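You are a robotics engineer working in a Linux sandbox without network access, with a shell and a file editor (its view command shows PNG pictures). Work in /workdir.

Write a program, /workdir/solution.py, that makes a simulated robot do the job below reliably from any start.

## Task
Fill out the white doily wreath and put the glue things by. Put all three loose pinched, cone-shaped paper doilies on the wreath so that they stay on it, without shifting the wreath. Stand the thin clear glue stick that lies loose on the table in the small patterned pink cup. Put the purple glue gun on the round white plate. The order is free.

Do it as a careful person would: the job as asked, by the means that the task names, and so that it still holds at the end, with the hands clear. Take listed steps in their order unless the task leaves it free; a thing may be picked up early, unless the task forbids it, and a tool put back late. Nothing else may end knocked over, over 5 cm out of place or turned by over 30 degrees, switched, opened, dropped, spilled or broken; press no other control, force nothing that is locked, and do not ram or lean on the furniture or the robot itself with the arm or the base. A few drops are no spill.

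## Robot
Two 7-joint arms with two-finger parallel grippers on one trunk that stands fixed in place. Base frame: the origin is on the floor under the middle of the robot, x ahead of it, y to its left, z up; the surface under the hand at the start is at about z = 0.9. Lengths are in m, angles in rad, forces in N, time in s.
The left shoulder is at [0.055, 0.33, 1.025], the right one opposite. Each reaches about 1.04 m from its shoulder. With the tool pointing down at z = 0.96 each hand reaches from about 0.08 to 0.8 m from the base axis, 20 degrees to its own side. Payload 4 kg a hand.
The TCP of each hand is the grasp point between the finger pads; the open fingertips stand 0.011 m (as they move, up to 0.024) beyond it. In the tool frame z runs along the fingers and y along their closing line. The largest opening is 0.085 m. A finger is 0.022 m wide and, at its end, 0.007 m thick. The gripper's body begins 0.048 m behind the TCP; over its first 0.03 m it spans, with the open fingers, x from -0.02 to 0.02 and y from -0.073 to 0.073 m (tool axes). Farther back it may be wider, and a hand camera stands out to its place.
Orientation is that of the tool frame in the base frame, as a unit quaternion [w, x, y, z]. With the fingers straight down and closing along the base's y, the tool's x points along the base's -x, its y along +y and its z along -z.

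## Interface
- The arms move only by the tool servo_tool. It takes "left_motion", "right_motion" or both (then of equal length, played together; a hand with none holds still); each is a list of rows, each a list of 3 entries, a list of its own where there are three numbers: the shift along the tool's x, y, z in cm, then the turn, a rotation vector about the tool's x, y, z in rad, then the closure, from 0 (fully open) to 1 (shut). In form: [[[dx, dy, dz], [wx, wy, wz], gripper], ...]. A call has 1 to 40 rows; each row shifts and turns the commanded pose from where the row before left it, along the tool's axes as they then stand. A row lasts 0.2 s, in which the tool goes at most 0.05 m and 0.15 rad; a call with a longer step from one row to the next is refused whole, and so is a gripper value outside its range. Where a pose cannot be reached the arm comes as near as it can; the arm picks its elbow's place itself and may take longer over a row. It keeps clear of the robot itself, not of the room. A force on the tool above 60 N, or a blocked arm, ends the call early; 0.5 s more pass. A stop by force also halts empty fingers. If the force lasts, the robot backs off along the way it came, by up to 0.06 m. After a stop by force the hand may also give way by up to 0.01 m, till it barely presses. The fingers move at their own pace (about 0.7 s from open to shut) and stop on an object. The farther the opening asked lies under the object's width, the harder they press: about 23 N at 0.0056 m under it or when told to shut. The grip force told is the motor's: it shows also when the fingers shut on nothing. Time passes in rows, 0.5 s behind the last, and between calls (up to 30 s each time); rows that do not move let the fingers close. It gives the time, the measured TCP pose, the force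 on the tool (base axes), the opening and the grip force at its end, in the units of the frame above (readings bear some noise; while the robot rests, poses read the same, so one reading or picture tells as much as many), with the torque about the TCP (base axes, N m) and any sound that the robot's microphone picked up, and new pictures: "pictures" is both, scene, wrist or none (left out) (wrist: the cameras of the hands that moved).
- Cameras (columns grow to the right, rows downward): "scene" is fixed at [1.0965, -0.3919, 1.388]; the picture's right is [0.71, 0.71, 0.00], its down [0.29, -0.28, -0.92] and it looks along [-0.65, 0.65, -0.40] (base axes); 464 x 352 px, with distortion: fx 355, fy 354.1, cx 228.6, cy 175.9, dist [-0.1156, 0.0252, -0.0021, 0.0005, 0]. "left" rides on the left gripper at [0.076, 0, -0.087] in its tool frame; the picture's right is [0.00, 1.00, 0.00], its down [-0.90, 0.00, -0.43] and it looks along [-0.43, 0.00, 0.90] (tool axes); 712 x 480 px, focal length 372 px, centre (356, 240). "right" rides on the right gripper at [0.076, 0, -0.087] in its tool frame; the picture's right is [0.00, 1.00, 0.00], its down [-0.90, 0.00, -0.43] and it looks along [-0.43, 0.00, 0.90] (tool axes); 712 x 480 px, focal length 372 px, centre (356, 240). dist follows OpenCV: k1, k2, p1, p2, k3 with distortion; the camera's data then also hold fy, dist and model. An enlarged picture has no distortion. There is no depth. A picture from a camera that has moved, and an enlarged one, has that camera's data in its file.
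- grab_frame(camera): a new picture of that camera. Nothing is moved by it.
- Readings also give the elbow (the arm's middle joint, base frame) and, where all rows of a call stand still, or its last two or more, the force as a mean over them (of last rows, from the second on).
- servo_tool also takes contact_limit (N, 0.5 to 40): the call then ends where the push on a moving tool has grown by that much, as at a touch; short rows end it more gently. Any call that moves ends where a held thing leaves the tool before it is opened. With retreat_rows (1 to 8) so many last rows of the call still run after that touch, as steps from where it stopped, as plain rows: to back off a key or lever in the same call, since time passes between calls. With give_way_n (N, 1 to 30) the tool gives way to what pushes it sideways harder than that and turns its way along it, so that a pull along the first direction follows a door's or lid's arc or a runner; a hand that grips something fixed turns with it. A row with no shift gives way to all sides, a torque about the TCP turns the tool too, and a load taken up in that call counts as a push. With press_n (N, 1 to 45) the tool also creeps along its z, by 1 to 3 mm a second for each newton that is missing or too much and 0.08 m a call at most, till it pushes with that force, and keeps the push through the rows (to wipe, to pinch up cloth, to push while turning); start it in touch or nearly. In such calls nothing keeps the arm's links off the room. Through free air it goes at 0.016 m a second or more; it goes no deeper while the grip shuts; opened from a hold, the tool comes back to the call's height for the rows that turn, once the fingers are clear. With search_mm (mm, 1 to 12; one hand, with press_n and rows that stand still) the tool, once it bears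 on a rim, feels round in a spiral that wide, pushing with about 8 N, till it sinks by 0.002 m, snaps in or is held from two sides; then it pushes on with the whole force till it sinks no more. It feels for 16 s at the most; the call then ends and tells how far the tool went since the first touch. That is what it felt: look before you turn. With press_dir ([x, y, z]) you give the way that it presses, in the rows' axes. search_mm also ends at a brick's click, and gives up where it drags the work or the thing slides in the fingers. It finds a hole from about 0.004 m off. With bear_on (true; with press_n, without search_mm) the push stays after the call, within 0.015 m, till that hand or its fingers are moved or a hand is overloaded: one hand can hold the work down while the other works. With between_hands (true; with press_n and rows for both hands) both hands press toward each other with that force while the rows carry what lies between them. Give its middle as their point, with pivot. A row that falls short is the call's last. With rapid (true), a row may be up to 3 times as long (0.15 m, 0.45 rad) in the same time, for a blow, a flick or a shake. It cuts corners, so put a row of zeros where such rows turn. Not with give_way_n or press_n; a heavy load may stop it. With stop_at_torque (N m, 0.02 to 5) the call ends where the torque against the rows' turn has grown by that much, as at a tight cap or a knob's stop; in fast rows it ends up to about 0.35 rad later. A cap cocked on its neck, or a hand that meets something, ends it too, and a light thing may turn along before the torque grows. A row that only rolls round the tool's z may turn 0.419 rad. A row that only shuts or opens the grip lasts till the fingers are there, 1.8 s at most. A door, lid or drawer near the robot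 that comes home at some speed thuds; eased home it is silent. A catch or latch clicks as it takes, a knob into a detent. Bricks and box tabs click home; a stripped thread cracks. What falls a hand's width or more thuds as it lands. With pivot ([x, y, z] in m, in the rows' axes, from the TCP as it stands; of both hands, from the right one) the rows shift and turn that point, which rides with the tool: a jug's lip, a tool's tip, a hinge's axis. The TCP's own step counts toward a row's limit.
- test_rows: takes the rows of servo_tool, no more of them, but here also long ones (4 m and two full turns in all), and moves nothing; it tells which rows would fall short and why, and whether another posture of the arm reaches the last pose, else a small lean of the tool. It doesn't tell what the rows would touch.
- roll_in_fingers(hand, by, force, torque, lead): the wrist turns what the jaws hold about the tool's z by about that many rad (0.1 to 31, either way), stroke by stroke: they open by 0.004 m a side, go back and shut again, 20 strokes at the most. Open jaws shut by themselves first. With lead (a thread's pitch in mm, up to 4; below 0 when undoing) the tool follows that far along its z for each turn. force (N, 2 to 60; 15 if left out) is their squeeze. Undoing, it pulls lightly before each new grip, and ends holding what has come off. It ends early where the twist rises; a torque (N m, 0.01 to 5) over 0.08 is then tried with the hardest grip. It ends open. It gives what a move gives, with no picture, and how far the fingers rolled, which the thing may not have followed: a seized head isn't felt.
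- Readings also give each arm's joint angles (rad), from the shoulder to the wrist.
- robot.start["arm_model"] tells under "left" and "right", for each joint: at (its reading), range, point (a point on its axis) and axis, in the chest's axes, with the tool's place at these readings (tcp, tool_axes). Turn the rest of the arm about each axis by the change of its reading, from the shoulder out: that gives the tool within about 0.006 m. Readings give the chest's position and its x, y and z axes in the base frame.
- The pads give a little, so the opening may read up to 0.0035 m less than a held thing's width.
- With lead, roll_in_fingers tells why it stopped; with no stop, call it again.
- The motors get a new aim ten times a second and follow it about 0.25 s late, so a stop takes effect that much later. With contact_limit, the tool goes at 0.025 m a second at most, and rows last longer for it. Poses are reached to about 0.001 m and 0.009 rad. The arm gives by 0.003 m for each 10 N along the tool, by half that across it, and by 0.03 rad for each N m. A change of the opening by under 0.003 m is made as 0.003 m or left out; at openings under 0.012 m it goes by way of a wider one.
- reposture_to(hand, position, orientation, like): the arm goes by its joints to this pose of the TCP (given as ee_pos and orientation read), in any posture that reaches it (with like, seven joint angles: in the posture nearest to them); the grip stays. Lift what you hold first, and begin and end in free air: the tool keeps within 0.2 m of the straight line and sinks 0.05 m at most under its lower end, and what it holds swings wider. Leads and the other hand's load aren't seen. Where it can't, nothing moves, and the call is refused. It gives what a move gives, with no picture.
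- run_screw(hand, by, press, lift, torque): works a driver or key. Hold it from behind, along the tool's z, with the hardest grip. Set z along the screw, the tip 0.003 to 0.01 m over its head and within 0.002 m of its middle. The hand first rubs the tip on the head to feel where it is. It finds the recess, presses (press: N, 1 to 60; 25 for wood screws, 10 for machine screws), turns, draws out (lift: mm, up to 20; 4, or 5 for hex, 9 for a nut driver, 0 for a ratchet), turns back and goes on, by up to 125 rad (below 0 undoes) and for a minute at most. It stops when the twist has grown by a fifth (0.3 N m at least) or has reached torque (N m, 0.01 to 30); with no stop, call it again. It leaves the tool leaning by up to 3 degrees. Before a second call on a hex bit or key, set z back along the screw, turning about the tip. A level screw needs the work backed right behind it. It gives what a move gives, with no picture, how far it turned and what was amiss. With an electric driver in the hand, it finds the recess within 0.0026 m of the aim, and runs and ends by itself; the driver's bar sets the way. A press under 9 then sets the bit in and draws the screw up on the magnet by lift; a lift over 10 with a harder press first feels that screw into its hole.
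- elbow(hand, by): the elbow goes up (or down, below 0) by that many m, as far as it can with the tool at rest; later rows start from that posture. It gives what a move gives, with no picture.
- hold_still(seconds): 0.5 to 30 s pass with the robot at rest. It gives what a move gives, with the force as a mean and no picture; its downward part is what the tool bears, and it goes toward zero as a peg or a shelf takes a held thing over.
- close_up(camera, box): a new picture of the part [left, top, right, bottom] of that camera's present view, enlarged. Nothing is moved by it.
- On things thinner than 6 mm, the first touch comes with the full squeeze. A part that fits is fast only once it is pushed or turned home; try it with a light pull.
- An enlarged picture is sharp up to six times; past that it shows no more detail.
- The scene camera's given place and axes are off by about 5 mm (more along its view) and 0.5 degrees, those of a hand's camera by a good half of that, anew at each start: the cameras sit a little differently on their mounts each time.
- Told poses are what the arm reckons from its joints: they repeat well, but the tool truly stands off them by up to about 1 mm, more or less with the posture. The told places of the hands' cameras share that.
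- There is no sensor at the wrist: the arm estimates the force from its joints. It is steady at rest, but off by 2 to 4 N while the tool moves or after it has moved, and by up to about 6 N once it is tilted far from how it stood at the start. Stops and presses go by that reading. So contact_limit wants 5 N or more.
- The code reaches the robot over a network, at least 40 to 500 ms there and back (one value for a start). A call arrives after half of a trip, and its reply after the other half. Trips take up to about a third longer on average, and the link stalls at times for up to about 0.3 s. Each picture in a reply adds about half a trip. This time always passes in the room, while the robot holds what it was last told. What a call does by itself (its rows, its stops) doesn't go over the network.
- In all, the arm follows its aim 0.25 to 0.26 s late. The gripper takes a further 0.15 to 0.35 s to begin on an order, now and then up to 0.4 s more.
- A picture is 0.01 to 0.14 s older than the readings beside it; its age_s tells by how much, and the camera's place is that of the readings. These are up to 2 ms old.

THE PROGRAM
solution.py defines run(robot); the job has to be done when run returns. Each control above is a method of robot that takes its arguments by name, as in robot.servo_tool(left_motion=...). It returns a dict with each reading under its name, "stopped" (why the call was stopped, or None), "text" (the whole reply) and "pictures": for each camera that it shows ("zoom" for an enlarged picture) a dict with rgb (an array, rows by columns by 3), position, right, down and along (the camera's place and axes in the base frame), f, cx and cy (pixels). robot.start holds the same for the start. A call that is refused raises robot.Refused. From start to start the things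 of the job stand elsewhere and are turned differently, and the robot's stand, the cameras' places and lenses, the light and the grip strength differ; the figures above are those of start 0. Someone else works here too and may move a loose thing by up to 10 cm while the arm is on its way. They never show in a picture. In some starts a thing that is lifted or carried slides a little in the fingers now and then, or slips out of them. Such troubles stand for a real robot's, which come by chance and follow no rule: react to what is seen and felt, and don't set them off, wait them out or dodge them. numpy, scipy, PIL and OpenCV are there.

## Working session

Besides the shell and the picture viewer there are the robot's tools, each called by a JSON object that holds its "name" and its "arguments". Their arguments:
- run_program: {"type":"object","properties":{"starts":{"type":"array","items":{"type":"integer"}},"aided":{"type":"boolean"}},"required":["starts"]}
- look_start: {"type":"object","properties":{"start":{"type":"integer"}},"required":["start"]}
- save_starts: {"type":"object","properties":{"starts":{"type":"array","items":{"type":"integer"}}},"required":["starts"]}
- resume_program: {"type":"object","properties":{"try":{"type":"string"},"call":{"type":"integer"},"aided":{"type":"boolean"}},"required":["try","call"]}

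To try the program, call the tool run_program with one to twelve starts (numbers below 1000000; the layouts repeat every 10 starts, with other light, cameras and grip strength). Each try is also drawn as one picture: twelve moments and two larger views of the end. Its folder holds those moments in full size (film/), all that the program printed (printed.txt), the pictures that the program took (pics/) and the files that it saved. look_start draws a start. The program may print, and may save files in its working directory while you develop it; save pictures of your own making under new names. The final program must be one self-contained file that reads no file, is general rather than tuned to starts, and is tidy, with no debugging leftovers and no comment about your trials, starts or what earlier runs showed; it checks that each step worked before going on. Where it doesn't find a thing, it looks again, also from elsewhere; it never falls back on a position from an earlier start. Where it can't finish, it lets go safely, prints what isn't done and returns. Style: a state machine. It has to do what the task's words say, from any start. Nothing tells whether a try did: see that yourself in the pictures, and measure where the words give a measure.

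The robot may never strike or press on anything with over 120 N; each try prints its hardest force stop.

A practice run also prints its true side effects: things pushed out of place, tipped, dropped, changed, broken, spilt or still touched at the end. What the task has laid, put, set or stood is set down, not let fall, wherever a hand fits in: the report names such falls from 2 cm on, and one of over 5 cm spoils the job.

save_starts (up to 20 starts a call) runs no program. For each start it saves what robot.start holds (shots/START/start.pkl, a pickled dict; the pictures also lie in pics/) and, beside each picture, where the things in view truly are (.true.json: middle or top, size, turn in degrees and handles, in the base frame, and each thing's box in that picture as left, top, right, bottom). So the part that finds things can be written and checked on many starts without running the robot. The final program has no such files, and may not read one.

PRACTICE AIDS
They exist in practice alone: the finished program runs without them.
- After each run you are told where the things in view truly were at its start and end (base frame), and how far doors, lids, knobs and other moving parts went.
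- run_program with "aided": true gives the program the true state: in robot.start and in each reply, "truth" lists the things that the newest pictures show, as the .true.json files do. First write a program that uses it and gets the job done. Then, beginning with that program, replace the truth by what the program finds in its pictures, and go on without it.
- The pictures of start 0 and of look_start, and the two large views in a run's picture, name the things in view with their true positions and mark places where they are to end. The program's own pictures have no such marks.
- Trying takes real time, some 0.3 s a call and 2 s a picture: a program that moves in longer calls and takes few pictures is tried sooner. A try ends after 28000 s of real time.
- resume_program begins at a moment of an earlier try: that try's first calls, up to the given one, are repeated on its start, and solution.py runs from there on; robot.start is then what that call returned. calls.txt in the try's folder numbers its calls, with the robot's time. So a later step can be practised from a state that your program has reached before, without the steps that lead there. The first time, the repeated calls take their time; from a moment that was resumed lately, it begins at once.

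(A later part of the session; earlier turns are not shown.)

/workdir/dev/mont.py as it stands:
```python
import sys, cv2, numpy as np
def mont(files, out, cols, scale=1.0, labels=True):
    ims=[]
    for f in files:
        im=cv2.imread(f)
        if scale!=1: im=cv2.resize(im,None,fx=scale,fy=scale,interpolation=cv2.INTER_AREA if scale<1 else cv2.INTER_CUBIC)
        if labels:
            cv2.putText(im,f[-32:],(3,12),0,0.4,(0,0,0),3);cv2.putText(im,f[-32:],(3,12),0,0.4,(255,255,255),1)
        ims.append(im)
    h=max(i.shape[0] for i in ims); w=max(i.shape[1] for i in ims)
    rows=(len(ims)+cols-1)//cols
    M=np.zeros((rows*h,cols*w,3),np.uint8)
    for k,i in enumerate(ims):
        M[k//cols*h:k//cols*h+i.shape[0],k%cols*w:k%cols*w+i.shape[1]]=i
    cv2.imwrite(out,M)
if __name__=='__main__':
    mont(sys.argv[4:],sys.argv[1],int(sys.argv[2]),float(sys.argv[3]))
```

{"name": "run_program", "arguments": {"starts": [3,9,1], "aided": true}}

```text
start 3: the program ran to its end; ended at 114 s after 51 calls; force stops 0; side effects: none; picture: runs/006_start3/film.png
truly, at the start (base frame, m): pinched doily middle [0.633, 0.098, 0.919], its own corners [[0.605, 0.074, 0.962], [0.608, 0.142, 0.921], [0.619, 0.152, 0.906], [0.598, 0.072, 0.954]], 33% lying open; doily wreath middle [0.643, 0.391, 0.958], turned 0.0 degrees; pinched doily middle [0.6, -0.005, 0.922], its own corners [[0.566, 0.044, 0.932], [0.584, -0.05, 0.942], [0.584, -0.058, 0.929], [0.57, 0.041, 0.942]], 24% lying open; pinched doily middle [0.758, 0.098, 0.917], its own corners [[0.787, 0.071, 0.951], [0.717, 0.065, 0.906], [0.706, 0.076, 0.913], [0.799, 0.07, 0.942]], 32% lying open; glue stick middle [0.244, 0.176, 0.903], turned 100.0 degrees; candle cup top [0.248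, 0.084, 0.904], turned -173.0 degrees; hot glue gun middle [0.278, 0.378, 0.92], turned -40.0 degrees; side plate middle [0.43, 0.11, 0.91], turned 0.0 degrees; glue stick in the gun middle [0.275, 0.38, 0.969], slid to 0.0 (shut 0.0, open 0.036); bare foam ring middle [0.35, -0.19, 0.913], turned 0.0 degrees; small cup middle [0.248, 0.084, 0.935], turned -173.0 degrees
truly, at the end (base frame, m): pinched doily middle [0.633, 0.098, 0.919], its own corners [[0.605, 0.074, 0.962], [0.608, 0.142, 0.921], [0.619, 0.152, 0.906], [0.598, 0.072, 0.954]], 33% lying open; doily wreath middle [0.643, 0.391, 0.958], turned 0.0 degrees; pinched doily middle [0.6, -0.005, 0.922], its own corners [[0.566, 0.044, 0.932], [0.584, -0.05, 0.942], [0.584, -0.058, 0.929], [0.57, 0.041, 0.942]], 24% lying open; pinched doily middle [0.758, 0.098, 0.917], its own corners [[0.787, 0.071, 0.951], [0.717, 0.065, 0.906], [0.706, 0.076, 0.913], [0.799, 0.07, 0.942]], 32% lying open; glue stick middle [0.249, 0.085, 0.955], turned 12.0 degrees; candle cup top [0.248, 0.084, 0.904], turned -173.0 degrees; hot glue gun middle [0.429, 0.111, 0.926], turned -41.0 degrees; side plate middle [0.43, 0.11, 0.91], turned 0.0 degrees; glue stick in the gun middle [0.426, 0.113, 0.975], slid to 0.0 (shut 0.0, open 0.036); glue gun trigger middle [0.424, 0.115, 0.931], slid to -0.0 (shut 0.0, open 0.008); small cup middle [0.248, 0.084, 0.935], turned -173.0 degrees; bare foam ring middle [0.35, -0.19, 0.913], turned 0.0 degrees; glue gun cord middle [0.432, 0.403, 0.807]; spare ribbon middle [0.405, -0.38, 0.9], its own corners [[0.584, -0.404, 0.9], [0.585, -0.366, 0.9], [0.226, -0.356, 0.9], [0.225, -0.394, 0.9]], 100% lying open
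truly, parts that move: glue stick in the gun slides from 0 (shut) to 36 (open) mm: 0 at the start, 0 to 0 on the way, 0 at the end; glue gun trigger slides from 0 (shut) to 8 (open) mm: -0 at the start, -0 to -0 on the way, -0 at the end
.006]}
      small cup {'centre': [0.248, 0.084, 0.935], 'yaw': -173.0, 'tilt': 0, 'foot_top_z': [0.9, 0.97]}
scan t 79.7 [0.2299 0.1074 1.0945] w 0.0847 F [0.1, 2.6, -1.8] [ 0.95 -0.4   0.03  2.09  0.01  1.01  0.01] 
scan t 85.0 [0.2474 0.3722 1.0804] w 0.0847 F [0.7, 0.1, -1.4] [ 0.4  -0.68  0.15  2.22  0.31  1.22 -0.54] 
gun grip t 96.2 [0.2816 0.3739 0.9607] w 0.0235 F [-2.2, 1.6, 0.6] [ 0.96 -0.22  1.    2.26  0.22  1.01  0.6 ] 
      hot glue gun {'centre': [0.277, 0.378, 0.92], 'yaw': -40.0, 'tilt': 44, 'foot_top_z': [0.85, 0.991]}
      glue gun trigger {'centre': [0.272, 0.382, 0.925], 'now': -0.0}
gun over t 101.1 [0.4343 0.1086 1.0042] w 0.0235 F [-0.9, 1.4, -1.7] [ 1.05  0.39  0.75  1.61 -0.28  1.25  0.44] 
      hot glue gun {'centre': [0.43, 0.112, 0.964], 'yaw': -40.0, 'tilt': 43, 'foot_top_z': [0.893, 1.034]}
      glue gun cord {'centre': [0.432, 0.405, 0.815], 'corners': [[0.362, 0.56, 0.852], [0.345, 0.554, 0.898], [0.375, 0.158, 0.963], [0.651, 0.286, 0.739]]}
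gun down t 106.1 [0.4329 0.107  0.9673] w 0.0235 F [0.1, 0.7, 0.4] [ 1.06  0.43  0.75  1.68 -0.32  1.16  0.48] stopped in row 21 (left hand): the force on the tool changed
      hot glue gun {'centre': [0.429, 0.111, 0.927], 'yaw': -40.0, 'tilt': 44, 'foot_top_z': [0.856, 0.997]}
      side plate {'centre': [0.43, 0.11, 0.91], 'yaw': 0.0, 'tilt': 0, 'foot_top_z': [0.9, 0.92]}
gun open t 107.7 [0.4329 0.107  0.9673] w 0.0605 F [-0.1, 0.6, 0.3] [ 1.06  0.43  0.75  1.68 -0.32  1.16  0.48] 
      hot glue gun {'centre': [0.429, 0.111, 0.926], 'yaw': -41.0, 'tilt': 44, 'foot_top_z': [0.856, 0.997]}
gun away t 109.8 [0.4337 0.107  1.0823] w 0.0605 F [0.4, 0.4, -0.4] [ 1.06  0.34  0.76  1.41 -0.23  1.48  0.38] 
      hot glue gun {'centre': [0.429, 0.111, 0.926], 'yaw': -41.0, 'tilt': 44, 'foot_top_z': [0.856, 0.997]}
      side plate {'centre': [0.43, 0.11, 0.91], 'yaw': 0.0, 'tilt': 0, 'foot_top_z': [0.9, 0.92]}
scan t 111.6 [0.4047 0.1253 1.0982] w 0.0853 F [2.1, 0.5, -3.5] [ 1.34 -0.15  0.71  1.89  0.15  0.93 -0.13] 
end t 114.1 [0.4351 0.1073 1.0996] w 0.0853 F [-1.4, 1.4, -3.0] [ 1.29 -0.03  0.74  1.81  0.02  0.92 -0.01] 
      hot glue gun {'centre': [0.429, 0.111, 0.926], 'yaw': -41.0, 'tilt': 44, 'foot_top_z': [0.856, 0.997]}
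      side plate {'centre': [0.43, 0.11, 0.91], 'yaw': 0.0, 'tilt': 0, 'foot_top_z': [0.9, 0.92]}
      glue gun cord {'centre': [0.432, 0.403, 0.807], 'corners': [[0.358, 0.555, 0.865], [0.344, 0.551, 0.902], [0.375, 0.157, 0.926], [0.651, 0.286, 0.739]]}

start 9: the program ran to its end; ended at 116 s after 51 calls; force stops 0; side effects: none; picture: runs/006_start9/film.png
truly, at the start (base frame, m): pinched doily middle [0.683, 0.148, 0.919], its own corners [[0.655, 0.124, 0.962], [0.658, 0.192, 0.921], [0.669, 0.202, 0.906], [0.648, 0.122, 0.954]], 33% lying open; doily wreath middle [0.693, 0.441, 0.958], turned 0.0 degrees; pinched doily middle [0.65, 0.045, 0.922], its own corners [[0.616, 0.094, 0.932], [0.634, 0.0, 0.942], [0.634, -0.008, 0.929], [0.62, 0.091, 0.942]], 24% lying open; pinched doily middle [0.808, 0.148, 0.917], its own corners [[0.837, 0.121, 0.951], [0.767, 0.115, 0.906], [0.756, 0.126, 0.913], [0.849, 0.12, 0.942]], 32% lying open; glue stick middle [0.294, 0.226, 0.903], turned 100.0 degrees; candle cup top [0.286, 0.136, 0.904], turned 2.0 degrees; hot glue gun middle [0.328, 0.428, 0.92], turned -40.0 degrees; side plate middle [0.48, 0.16, 0.91], turned 0.0 degrees; glue stick in the gun middle [0.325, 0.43, 0.969], slid to 0.0 (shut 0.0, open 0.036); glue gun trigger middle [0.323, 0.432, 0.925], slid to -0.0 (shut 0.0, open 0.008); bare foam ring middle [0.4, -0.14, 0.913], turned 0.0 degrees; small cup middle [0.286, 0.136, 0.935], turned 2.0 degrees; spare ribbon middle [0.455, -0.33, 0.9], its own corners [[0.634, -0.354, 0.9], [0.635, -0.316, 0.9], [0.276, -0.306, 0.9], [0.275, -0.344, 0.9]], 100% lying open
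truly, at the end (base frame, m): pinched doily middle [0.683, 0.148, 0.919], its own corners [[0.655, 0.124, 0.962], [0.658, 0.192, 0.921], [0.669, 0.202, 0.906], [0.648, 0.122, 0.954]], 33% lying open; doily wreath middle [0.693, 0.441, 0.958], turned 0.0 degrees; pinched doily middle [0.65, 0.045, 0.922], its own corners [[0.616, 0.094, 0.932], [0.634, 0.0, 0.942], [0.634, -0.008, 0.929], [0.62, 0.091, 0.942]], 24% lying open; pinched doily middle [0.808, 0.148, 0.917], its own corners [[0.837, 0.121, 0.951], [0.767, 0.115, 0.906], [0.756, 0.126, 0.913], [0.849, 0.12, 0.942]], 32% lying open; glue stick middle [0.283, 0.036, 0.904], turned -60.0 degrees; candle cup top [0.286, 0.136, 0.904], turned 1.0 degrees; hot glue gun middle [0.48, 0.162, 0.926], turned -40.0 degrees; side plate middle [0.48, 0.161, 0.91], turned -1.0 degrees; glue stick in the gun middle [0.478, 0.164, 0.975], slid to 0.0 (shut 0.0, open 0.036); glue gun trigger middle [0.475, 0.166, 0.931], slid to -0.0 (shut 0.0, open 0.008); small cup middle [0.286, 0.136, 0.935], turned 1.0 degrees; bare foam ring middle [0.4, -0.14, 0.913], turned 0.0 degrees; glue gun cord middle [0.482, 0.453, 0.807]; spare ribbon middle [0.455, -0.33, 0.9], its own corners [[0.634, -0.354, 0.9], [0.635, -0.316, 0.9], [0.276, -0.306, 0.9], [0.275, -0.344, 0.9]], 100% lying open
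truly, parts that move: glue stick in the gun slides from 0 (shut) to 36 (open) mm: 0 at the start, 0 to 0 on the way, 0 at the end; glue gun trigger slides from 0 (shut) to 8 (open) mm: -0 at the start, -0 to -0 on the way, -0 at the end
: [0.899, 0.908]}
      small cup {'centre': [0.286, 0.136, 0.935], 'yaw': 1.0, 'tilt': 0, 'foot_top_z': [0.9, 0.97]}
scan t 80.8 [0.2629 0.1548 1.0947] w 0.0848 F [2.2, 1.6, 0.9] [ 0.67 -0.42 -0.02  2.1  -0.02  1.04  0.02] 
scan t 86.1 [0.2987 0.4185 1.079 ] w 0.0848 F [0.9, 1.2, 3.4] [ 0.15 -0.5   0.25  2.17  0.25  1.04 -0.33] 
gun grip t 97.6 [0.3315 0.4248 0.9611] w 0.0236 F [1.0, 1.8, 0.8] [ 0.42  0.06  0.82  2.11 -0.06  0.99  1.13] 
      hot glue gun {'centre': [0.328, 0.428, 0.92], 'yaw': -40.0, 'tilt': 44, 'foot_top_z': [0.85, 0.99]}
      glue gun trigger {'centre': [0.323, 0.432, 0.925], 'now': -0.0}
gun over t 102.4 [0.4838 0.1579 1.0008] w 0.0236 F [0.1, 1.4, -1.5] [ 0.78  0.43  0.59  1.53 -0.24  1.27  0.54] 
      hot glue gun {'centre': [0.48, 0.161, 0.96], 'yaw': -40.0, 'tilt': 44, 'foot_top_z': [0.89, 1.031]}
      glue gun cord {'centre': [0.482, 0.454, 0.814], 'corners': [[0.413, 0.61, 0.853], [0.396, 0.604, 0.899], [0.425, 0.207, 0.96], [0.701, 0.336, 0.739]]}
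gun down t 107.3 [0.4845 0.1583 0.9673] w 0.0236 F [-0.1, 1.4, 2.1] [ 0.77  0.46  0.57  1.59 -0.26  1.17  0.56] stopped in row 20 (left hand): the force on the tool changed
      hot glue gun {'centre': [0.48, 0.162, 0.927], 'yaw': -40.0, 'tilt': 44, 'foot_top_z': [0.857, 0.997]}
      side plate {'centre': [0.48, 0.161, 0.91], 'yaw': -1.0, 'tilt': 0, 'foot_top_z': [0.9, 0.92]}
gun open t 108.9 [0.4845 0.1583 0.9673] w 0.0608 F [0.1, 1.0, 1.6] [ 0.77  0.46  0.57  1.59 -0.26  1.18  0.56] 
      hot glue gun {'centre': [0.48, 0.162, 0.926], 'yaw': -40.0, 'tilt': 44, 'foot_top_z': [0.856, 0.997]}
gun away t 111.1 [0.4826 0.1583 1.0821] w 0.0608 F [-0.2, -0.3, -0.4] [ 0.76  0.37  0.57  1.34 -0.2   1.49  0.5 ] 
      hot glue gun {'centre': [0.48, 0.162, 0.926], 'yaw': -40.0, 'tilt': 44, 'foot_top_z': [0.856, 0.997]}
      side plate {'centre': [0.48, 0.161, 0.91], 'yaw': -1.0, 'tilt': 0, 'foot_top_z': [0.9, 0.92]}
scan t 113.3 [0.4521 0.171  1.0991] w 0.0852 F [1.2, 1.6, 1.0] [ 0.96 -0.06  0.55  1.83  0.05  0.92 -0.04] 
end t 115.9 [0.4862 0.1595 1.0984] w 0.0852 F [0.4, 1.6, 0.2] [ 0.9   0.04  0.56  1.75 -0.05  0.92  0.06] 
      hot glue gun {'centre': [0.48, 0.162, 0.926], 'yaw': -40.0, 'tilt': 44, 'foot_top_z': [0.856, 0.997]}
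      side plate {'centre': [0.48, 0.161, 0.91], 'yaw': -1.0, 'tilt': 0, 'foot_top_z': [0.9, 0.92]}
      glue gun cord {'centre': [0.482, 0.453, 0.807], 'corners': [[0.41, 0.605, 0.861], [0.394, 0.601, 0.902], [0.426, 0.208, 0.926], [0.701, 0.336, 0.739]]}

start 1: the program ran to its end; ended at 106 s after 51 calls; force stops 0; side effects: none; picture: runs/006_start1/film.png
truly, at the start (base frame, m): pinched doily middle [0.583, 0.048, 0.919], its own corners [[0.555, 0.024, 0.962], [0.558, 0.092, 0.921], [0.569, 0.102, 0.906], [0.548, 0.022, 0.954]], 33% lying open; doily wreath middle [0.593, 0.341, 0.958], turned 0.0 degrees; pinched doily middle [0.55, -0.055, 0.922], its own corners [[0.516, -0.006, 0.932], [0.534, -0.1, 0.942], [0.534, -0.108, 0.929], [0.52, -0.009, 0.942]], 24% lying open; pinched doily middle [0.708, 0.048, 0.917], its own corners [[0.737, 0.021, 0.951], [0.667, 0.015, 0.906], [0.656, 0.026, 0.913], [0.749, 0.02, 0.942]], 32% lying open; glue stick middle [0.194, 0.126, 0.903], turned 100.0 degrees; candle cup top [0.166, -0.062, 0.904], turned -153.0 degrees; hot glue gun middle [0.228, 0.328, 0.92], turned -40.0 degrees; side plate middle [0.384, 0.01, 0.91], turned -178.0 degrees; glue stick in the gun middle [0.225, 0.33, 0.969], slid to 0.0 (shut 0.0, open 0.036); glue gun trigger middle [0.223, 0.332, 0.925], slid to -0.0 (shut 0.0, open 0.008); small cup middle [0.166, -0.062, 0.935], turned -153.0 degrees; bare foam ring middle [0.3, -0.24, 0.913], turned 0.0 degrees
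truly, at the end (base frame, m): pinched doily middle [0.583, 0.048, 0.919], its own corners [[0.555, 0.024, 0.962], [0.558, 0.092, 0.921], [0.569, 0.102, 0.906], [0.548, 0.022, 0.954]], 33% lying open; doily wreath middle [0.593, 0.341, 0.958], turned 0.0 degrees; pinched doily middle [0.55, -0.055, 0.922], its own corners [[0.516, -0.006, 0.932], [0.534, -0.1, 0.942], [0.534, -0.108, 0.929], [0.52, -0.009, 0.942]], 24% lying open; pinched doily middle [0.708, 0.048, 0.917], its own corners [[0.737, 0.021, 0.951], [0.667, 0.015, 0.906], [0.656, 0.026, 0.913], [0.749, 0.02, 0.942]], 32% lying open; glue stick middle [0.166, -0.062, 0.955], turned 25.0 degrees; candle cup top [0.166, -0.062, 0.904], turned -153.0 degrees; hot glue gun middle [0.384, 0.011, 0.926], turned -42.0 degrees; side plate middle [0.384, 0.01, 0.91], turned -178.0 degrees; glue stick in the gun middle [0.381, 0.014, 0.975], slid to 0.0 (shut 0.0, open 0.036); glue gun trigger middle [0.379, 0.016, 0.931], slid to -0.0 (shut 0.0, open 0.008); small cup middle [0.166, -0.062, 0.935], turned -153.0 degrees; bare foam ring middle [0.3, -0.24, 0.913], turned 0.0 degrees; spare ribbon middle [0.355, -0.43, 0.9], its own corners [[0.534, -0.454, 0.9], [0.535, -0.416, 0.9], [0.176, -0.406, 0.9], [0.175, -0.444, 0.9]], 100% lying open; glue gun cord middle [0.387, 0.337, 0.824]; coral ribbon spool middle [0.205, -0.535, 0.913], turned 30.0 degrees
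truly, parts that move: glue stick in the gun slides from 0 (shut) to 36 (open) mm: 0 at the start, 0 to 0 on the way, 0 at the end; glue gun trigger slides from 0 (shut) to 8 (open) mm: -0 at the start, -0 to -0 on the way, -0 at the end
p {'centre': [0.166, -0.062, 0.935], 'yaw': -153.0, 'tilt': 0, 'foot_top_z': [0.9, 0.97]}
scan t 72.8 [ 0.1588 -0.0336  1.0943] w 0.0848 F [2.7, -0.3, -0.9] [ 0.92 -0.14 -0.31  1.92 -0.09  0.93  0.12] 
scan t 78.2 [0.1995 0.329  1.0799] w 0.0848 F [2.6, -1.4, -0.3] [ 0.54 -0.81  0.03  2.24  0.23  1.33 -0.5 ] 
gun grip t 89.3 [0.2322 0.3247 0.9614] w 0.0236 F [0.9, -3.4, -0.6] [ 0.99 -0.36  0.68  2.37  0.26  1.07  0.22] 
      hot glue gun {'centre': [0.228, 0.328, 0.92], 'yaw': -40.0, 'tilt': 44, 'foot_top_z': [0.85, 0.99]}
      glue gun trigger {'centre': [0.223, 0.333, 0.925], 'now': -0.0}
gun over t 94.3 [0.3873 0.006  1.0029] w 0.0236 F [-0.9, -2.3, -1.6] [ 1.12  0.41  0.5   1.52 -0.21  1.26  0.11] 
      hot glue gun {'centre': [0.384, 0.009, 0.961], 'yaw': -40.0, 'tilt': 42, 'foot_top_z': [0.89, 1.031]}
      glue gun cord {'centre': [0.389, 0.337, 0.832], 'corners': [[0.331, 0.509, 0.867], [0.312, 0.493, 0.907], [0.331, 0.056, 0.958], [0.601, 0.236, 0.739]]}
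gun down t 99.0 [0.3875 0.0068 0.9699] w 0.0236 F [0.7, -1.0, 0.8] [ 1.1   0.45  0.48  1.57 -0.22  1.18  0.13] stopped in row 20 (left hand): the force on the tool changed
      hot glue gun {'centre': [0.384, 0.01, 0.928], 'yaw': -41.0, 'tilt': 42, 'foot_top_z': [0.857, 0.999]}
      side plate {'centre': [0.384, 0.01, 0.91], 'yaw': -178.0, 'tilt': 0, 'foot_top_z': [0.9, 0.92]}
gun open t 100.3 [0.3874 0.0068 0.9699] w 0.0604 F [1.7, -1.8, 0.4] [ 1.1   0.45  0.48  1.58 -0.22  1.18  0.13] 
      hot glue gun {'centre': [0.384, 0.011, 0.926], 'yaw': -42.0, 'tilt': 44, 'foot_top_z': [0.856, 0.996]}
gun away t 102.4 [0.3879 0.0073 1.0822] w 0.0604 F [0.2, -2.5, -0.9] [ 1.09  0.37  0.48  1.32 -0.17  1.49  0.07] 
      hot glue gun {'centre': [0.384, 0.011, 0.926], 'yaw': -42.0, 'tilt': 44, 'foot_top_z': [0.856, 0.996]}
      side plate {'centre': [0.384, 0.01, 0.91], 'yaw': -178.0, 'tilt': 0, 'foot_top_z': [0.9, 0.92]}
scan t 104.0 [0.3625 0.0306 1.0993] w 0.0852 F [1.7, -4.4, -1.2] [ 1.21 -0.04  0.43  1.82  0.02  0.93  0.  ] 
end t 106.2 [0.3888 0.0061 1.0989] w 0.0852 F [-0.7, -1.8, -0.9] [ 1.17  0.05  0.42  1.74 -0.04  0.92  0.05] 
      hot glue gun {'centre': [0.384, 0.011, 0.926], 'yaw': -42.0, 'tilt': 44, 'foot_top_z': [0.856, 0.996]}
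      side plate {'centre': [0.384, 0.01, 0.91], 'yaw': -178.0, 'tilt': 0, 'foot_top_z': [0.9, 0.92]}
      glue gun cord {'centre': [0.387, 0.337, 0.824], 'corners': [[0.327, 0.505, 0.875], [0.307, 0.481, 0.913], [0.331, 0.059, 0.926], [0.601, 0.236, 0.739]]}
```

```bash
cd /workdir; ls runs; cut -c1-220 runs/*_start3/printed.txt
```

```text
002_start0
003_start0
004_start0
005_start0
006_start1
006_start3
006_start9
True
True
scan t 14.4 [0.5526 0.2252 1.2379] w 0.0853 F [0.8, 1.2, -1.2] [ 0.24  0.16  0.05  1.16 -0.02  1.38  0.01] 
scan t 19.9 [0.2279 0.1888 1.24  ] w 0.0853 F [2.1, 1.5, -1.6] [ 0.3  -0.5  -0.1   1.65 -0.18  1.57  0.28] 
scan t 24.6 [0.2213 0.1953 1.0619] w 0.0853 F [1.4, 1.1, 0.1] [ 0.31 -0.6  -0.11  2.26 -0.22  1.06  0.37] 
touch t 33.6 [0.2408 0.1953 0.9238] w 0.0303 F [-1.2, 1.7, 1.6] [ 0.45 -0.01 -0.18  2.32 -0.01  0.83  0.78] stopped in row 10 (left hand): the force on the tool changed
grip t 36.0 [0.2408 0.1953 0.9249] w 0.0068 F [0.7, 1.9, 0.2] [ 0.45 -0.01 -0.18  2.32  0.    0.83  0.76] 
      glue stick {'centre': [0.244, 0.176, 0.904], 'yaw': 100.0, 'tilt': 8, 'foot_top_z': [0.9, 0.908]}
relaid t 38.7 [0.3321 0.246  0.9254] w 0.0068 F [0.0, 0.5, -0.7] [ 0.26  0.12 -0.03  2.17  0.    0.85  1.97] 
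      glue stick {'centre': [0.319, 0.231, 0.904], 'yaw': 50.0, 'tilt': 8, 'foot_top_z': [0.9, 0.908]}
up t 43.2 [0.3315 0.2467 1.0499] w 0.0299 F [0.7, 0.5, -2.4] [ 0.26 -0.04 -0.04  1.89 -0.    1.3   1.98] 
      glue stick {'centre': [0.319, 0.231, 0.903], 'yaw': 50.0, 'tilt': 9, 'foot_top_z': [0.899, 0.907]}
ease 0.3245062047455036
touch t 50.0 [0.3488 0.2657 0.9248] w 0.0299 F [0.4, 1.3, 1.8] [-0.16  0.58  0.12  1.83 -0.48  1.46  2.79] stopped in row 11 (left hand): the force on the tool changed
[0.348  0.2656 0.9247]
grip t 52.1 [0.3488 0.2653 0.9257] w 0.0068 F [0.6, 1.6, 0.9] [-0.15  0.57  0.12  1.83 -0.47  1.45  2.78] 
      glue stick {'centre': [0.319, 0.231, 0.904], 'yaw': 49.0, 'tilt': 6, 'foot_top_z': [0.9, 0.908]}
lift t 54.5 [0.3487 0.2664 1.0563] w 0.0068 F [0.3, 2.8, -0.2] [-0.17  0.39  0.1   1.64 -0.46  1.78  2.61] 
      glue stick {'centre': [0.32, 0.231, 1.035], 'yaw': 50.0, 'tilt': 6, 'foot_top_z': [1.031, 1.038]}
ease 0.34015445088080276
observer [ 0.3413 -0.0492  1.1938] (array([ 0.5123,  0.1966,  0.    ,  1.2247, -0.3526,  1.7452, -1.5298]), 0.29687585895364355) True
over t 65.6 [0.2665 0.0967 1.1064] w 0.0068 F [0.5, 3.1, -0.6] [ 0.58  0.26  0.4   1.68 -0.64  1.82 -0.74] 
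      glue stick {'centre': [0.249, 0.083, 1.061], 'yaw': 90.0, 'tilt': 90, 'foot_top_z': [1.01, 1.112]}
in t 71.3 [0.2659 0.0982 1.0024] w 0.0068 F [-0.7, -0.9, 0.5] [ 0.58  0.38  0.42  1.88 -0.65  1.57 -0.52] 
      glue stick {'centre': [0.249, 0.085, 0.957], 'yaw': 163.0, 'tilt': 90, 'foot_top_z': [0.906, 1.008]}
      small cup {'centre': [0.248, 0.084, 0.935], 'yaw': -173.0, 'tilt': 0, 'foot_top_z': [0.9, 0.97]}
open t 73.0 [0.2659 0.0982 1.0026] w 0.0221 F [-0.8, -0.8, 0.5] [ 0.58  0.38  0.42  1.88 -0.65  1.57 -0.52] 
      glue stick {'centre': [0.249, 0.085, 0.955], 'yaw': 176.0, 'tilt': 90, 'foot_top_z': [0.904, 1.006]}
      small cup {'centre': [0.248, 0.084, 0.935], 'yaw': -173.0, 'tilt': 0, 'foot_top_z': [0.9, 0.97]}
away t 75.5 [0.3009 0.1221 1.1253] w 0.0221 F [1.3, 1.3, -1.2] [ 0.51  0.31  0.43  1.55 -0.62  1.94 -0.7 ] 
      glue stick {'centre': [0.249, 0.085, 0.955], 'yaw': 12.0, 'tilt': 90, 'foot_top_z': [0.904, 1.006]}
      small cup {'centre': [0.248, 0.084, 0.935], 'yaw': -173.0, 'tilt': 0, 'foot_top_z': [0.9, 0.97]}
scan t 79.7 [0.2299 0.1074 1.0945] w 0.0847 F [0.1, 2.6, -1.8] [ 0.95 -0.4   0.03  2.09  0.01  1.01  0.01] 
scan t 85.0 [0.2474 0.3722 1.0804] w 0.0847 F [0.7, 0.1, -1.4] [ 0.4  -0.68  0.15  2.22  0.31  1.22 -0.54] 
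gun grip t 96.2 [0.2816 0.3739 0.9607] w 0.0235 F [-2.2, 1.6, 0.6] [ 0.96 -0.22  1.    2.26  0.22  1.01  0.6 ] 
      hot glue gun {'centre': [0.277, 0.378, 0.92], 'yaw': -40.0, 'tilt': 44, 'foot_top_z': [0.85, 0.991]}
      glue gun trigger {'centre': [0.272, 0.382, 0.925], 'now': -0.0}
gun over t 101.1 [0.4343 0.1086 1.0042] w 0.0235 F [-0.9, 1.4, -1.7] [ 1.05  0.39  0.75  1.61 -0.28  1.25  0.44] 
      hot glue gun {'centre': [0.43, 0.112, 0.964], 'yaw': -40.0, 'tilt': 43, 'foot_top_z': [0.893, 1.034]}
      glue gun cord {'centre': [0.432, 0.405, 0.815], 'corners': [[0.362, 0.56, 0.852], [0.345, 0.554, 0.898], [0.375, 0.158, 0.963], [0.651, 0.286, 0.739]]}
gun down t 106.1 [0.4329 0.107  0.9673] w 0.0235 F [0.1, 0.7, 0.4] [ 1.06  0.43  0.75  1.68 -0.32  1.16  0.48] stopped in row 21 (left hand): the force on the tool changed
      hot glue gun {'centre': [0.429, 0.111, 0.927], 'yaw': -40.0, 'tilt': 44, 'foot_top_z': [0.856, 0.997]}
      side plate {'centre': [0.43, 0.11, 0.91], 'yaw': 0.0, 'tilt': 0, 'foot_top_z': [0.9, 0.92]}
gun open t 107.7 [0.4329 0.107  0.9673] w 0.0605 F [-0.1, 0.6, 0.3] [ 1.06  0.43  0.75  1.68 -0.32  1.16  0.48] 
      hot glue gun {'centre': [0.429, 0.111, 0.926], 'yaw': -41.0, 'tilt': 44, 'foot_top_z': [0.856, 0.997]}
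gun away t 109.8 [0.4337 0.107  1.0823] w 0.0605 F [0.4, 0.4, -0.4] [ 1.06  0.34  0.76  1.41 -0.23  1.48  0.38] 
      hot glue gun {'centre': [0.429, 0.111, 0.926], 'yaw': -41.0, 'tilt': 44, 'foot_top_z': [0.856, 0.997]}
      side plate {'centre': [0.43, 0.11, 0.91], 'yaw': 0.0, 'tilt': 0, 'foot_top_z': [0.9, 0.92]}
scan t 111.6 [0.4047 0.1253 1.0982] w 0.0853 F [2.1, 0.5, -3.5] [ 1.34 -0.15  0.71  1.89  0.15  0.93 -0.13] 
end t 114.1 [0.4351 0.1073 1.0996] w 0.0853 F [-1.4, 1.4, -3.0] [ 1.29 -0.03  0.74  1.81  0.02  0.92 -0.01] 
      hot glue gun {'centre': [0.429, 0.111, 0.926], 'yaw': -41.0, 'tilt': 44, 'foot_top_z': [0.856, 0.997]}
      side plate {'centre': [0.43, 0.11, 0.91], 'yaw': 0.0, 'tilt': 0, 'foot_top_z': [0.9, 0.92]}
      glue gun cord {'centre': [0.432, 0.403, 0.807], 'corners': [[0.358, 0.555, 0.865], [0.344, 0.551, 0.902], [0.375, 0.157, 0.926], [0.651, 0.286, 0.739]]}
```

```bash
cd /workdir; sed -n 6,32p runs/006_start9/printed.txt | cut -c1-170; cd runs/006_start9/pics; ls *.png | tr '\n' ' '
```

```text
touch t 34.0 [0.2904 0.2452 0.923 ] w 0.03 F [0.2, -0.1, 3.3] [ 0.38  0.03  0.03  2.28 -0.    0.83  1.06] stopped in row 11 (left hand): the force on the tool changed
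grip t 36.4 [0.2906 0.2453 0.9244] w 0.0 F [0.7, 0.5, 0.8] [0.38 0.03 0.03 2.28 0.   0.83 1.04] 
      glue stick {'centre': [0.376, 0.188, 0.904], 'yaw': 100.0, 'tilt': 107, 'foot_top_z': [0.899, 0.908]}
relaid t 39.2 [0.3821 0.2961 0.9255] w 0.0 F [-0.3, 1.3, 0.6] [ 0.16  0.2   0.07  2.07 -0.02  0.87  2.19] 
      glue stick {'centre': [0.376, 0.188, 0.904], 'yaw': 100.0, 'tilt': 107, 'foot_top_z': [0.899, 0.908]}
up t 44.4 [0.3821 0.2962 1.0499] w 0.03 F [-0.8, 1.0, -0.3] [0.16 0.05 0.06 1.8  0.   1.29 2.17] 
      glue stick {'centre': [0.376, 0.188, 0.904], 'yaw': 100.0, 'tilt': 107, 'foot_top_z': [0.899, 0.908]}
ease 0.2366098712893261
touch t 51.5 [0.3676 0.2329 0.9236] w 0.03 F [2.4, 3.1, 2.0] [-0.19  0.36  0.28  2.3  -1.    1.08  2.63] stopped in row 10 (left hand): the force on the tool changed
[0.3682 0.2325 0.9247]
grip t 53.9 [0.3677 0.233  0.9247] w 0.0068 F [2.2, 3.4, 1.4] [-0.2   0.36  0.28  2.3  -1.    1.09  2.64] 
      glue stick {'centre': [0.376, 0.188, 0.904], 'yaw': 100.0, 'tilt': 105, 'foot_top_z': [0.899, 0.908]}
lift t 56.3 [0.3678 0.2326 1.0552] w 0.0072 F [1.5, 3.6, -1.2] [-0.15  0.06  0.28  2.08 -0.79  1.34  2.15] 
      glue stick {'centre': [0.373, 0.191, 1.018], 'yaw': 97.0, 'tilt': 98, 'foot_top_z': [0.992, 1.044]}
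ease 0.25185961392753997
observer [0.3793 0.0028 1.1938] (array([ 0.5712,  0.3515,  0.    ,  1.0131, -0.3566,  1.7784, -1.6054]), 0.2636628260823646) True
over t 66.7 [0.3033 0.1472 1.1064] w 0.0072 F [1.2, 2.8, -1.7] [ 0.36  0.31  0.31  1.6  -0.56  1.89 -0.64] 
      glue stick {'centre': [0.273, 0.124, 1.066], 'yaw': 40.0, 'tilt': 84, 'foot_top_z': [1.018, 1.113]}
in t 72.5 [0.3035 0.1481 1.0028] w 0.0068 F [-0.3, 2.9, -0.5] [ 0.34  0.43  0.29  1.79 -0.56  1.63 -0.48] 
      glue stick {'centre': [0.27, 0.124, 0.964], 'yaw': 36.0, 'tilt': 85, 'foot_top_z': [0.918, 1.009]}
      small cup {'centre': [0.292, 0.14, 0.938], 'yaw': 1.0, 'tilt': 11, 'foot_top_z': [0.897, 0.978]}
open t 74.1 [0.3035 0.1481 1.003 ] w 0.022 F [-0.1, 2.9, -0.3] [ 0.34  0.43  0.29  1.79 -0.56  1.63 -0.48] 
      glue stick {'centre': [0.283, 0.037, 0.908], 'yaw': -60.0, 'tilt': 165, 'foot_top_z': [0.899, 0.917]}
      small cup {'centre': [0.286, 0.136, 0.935], 'yaw': 1.0, 'tilt': 0, 'foot_top_z': [0.9, 0.97]}
away t 76.7 [0.3378 0.1733 1.125 ] w 0.022 F [1.2, 3.8, -2.3] [ 0.27  0.37  0.3   1.44 -0.55  2.   -0.61] 
      glue stick {'centre': [0.283, 0.036, 0.904], 'yaw': -60.0, 'tilt': 167, 'foot_top_z': [0.899, 0.908]}
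      small cup {'centre': [0.286, 0.136, 0.935], 'yaw': 1.0, 'tilt': 0, 'foot_top_z': [0.9, 0.97]}
000_left.png 000_right.png 000_scene.png 004_left.png 005_left.png 006_left.png 007_left.png 009_left.png 010_left.png 011_left.png 012_left.png 014_left.png 015_left.png 020_left.png 022_left.png 026_left.png 027_left.png 032_left.png 034_left.png 035_right.png 037_left.png 039_left.png 040_right.png 041_left.png 043_right.png 044_left.png 045_left.png 046_right.png 047_left.png 049_left.png 050_left.png 051_left.png 053_left.png 054_left.png 055_left.png 058_left.png 060_left.png 061_left.png 063_left.png 064_left.png 065_left.png 067_left.png 068_left.png 
```

```bash
cd /workdir/runs/006_start9/pics; python3 ../../../dev/mont.py ../../../tmp/m.png 4 0.66 004_left.png 007_left.png 011_left.png 014_left.png 015_left.png 020_left.png 027_left.png 032_left.png 034_left.png 039_left.png 040_right.png 043_right.png ../../006_start3/pics/{039_left,040_right,046_right,047_left}.png
```

```text
[ WARN:0@0.115] global loadsave.cpp:275 findDecoder imread_('../../006_start3/pics/039_left.png'): can't open/read file: check file path/integrity
Traceback (most recent call last):
  File "/workdir/runs/006_start9/pics/../../../dev/mont.py", line 17, in <module>
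    mont(sys.argv[4:],sys.argv[1],int(sys.argv[2]),float(sys.argv[3]))
    ~~~~^^^^^^^^^^^^^^^^^^^^^^^^^^^^^^^^^^^^^^^^^^^^^^^^^^^^^^^^^^^^^^
  File "/workdir/runs/006_start9/pics/../../../dev/mont.py", line 6, in mont
    if scale!=1: im=cv2.resize(im,None,fx=scale,fy=scale,interpolation=cv2.INTER_AREA if scale<1 else cv2.INTER_CUBIC)
                    ~~~~~~~~~~^^^^^^^^^^^^^^^^^^^^^^^^^^^^^^^^^^^^^^^^^^^^^^^^^^^^^^^^^^^^^^^^^^^^^^^^^^^^^^^^^^^^^^^^
cv2.error: OpenCV(4.12.0) /io/opencv/modules/imgproc/src/resize.cpp:4208: error: (-215:Assertion failed) !ssize.empty() in function 'resize'
```

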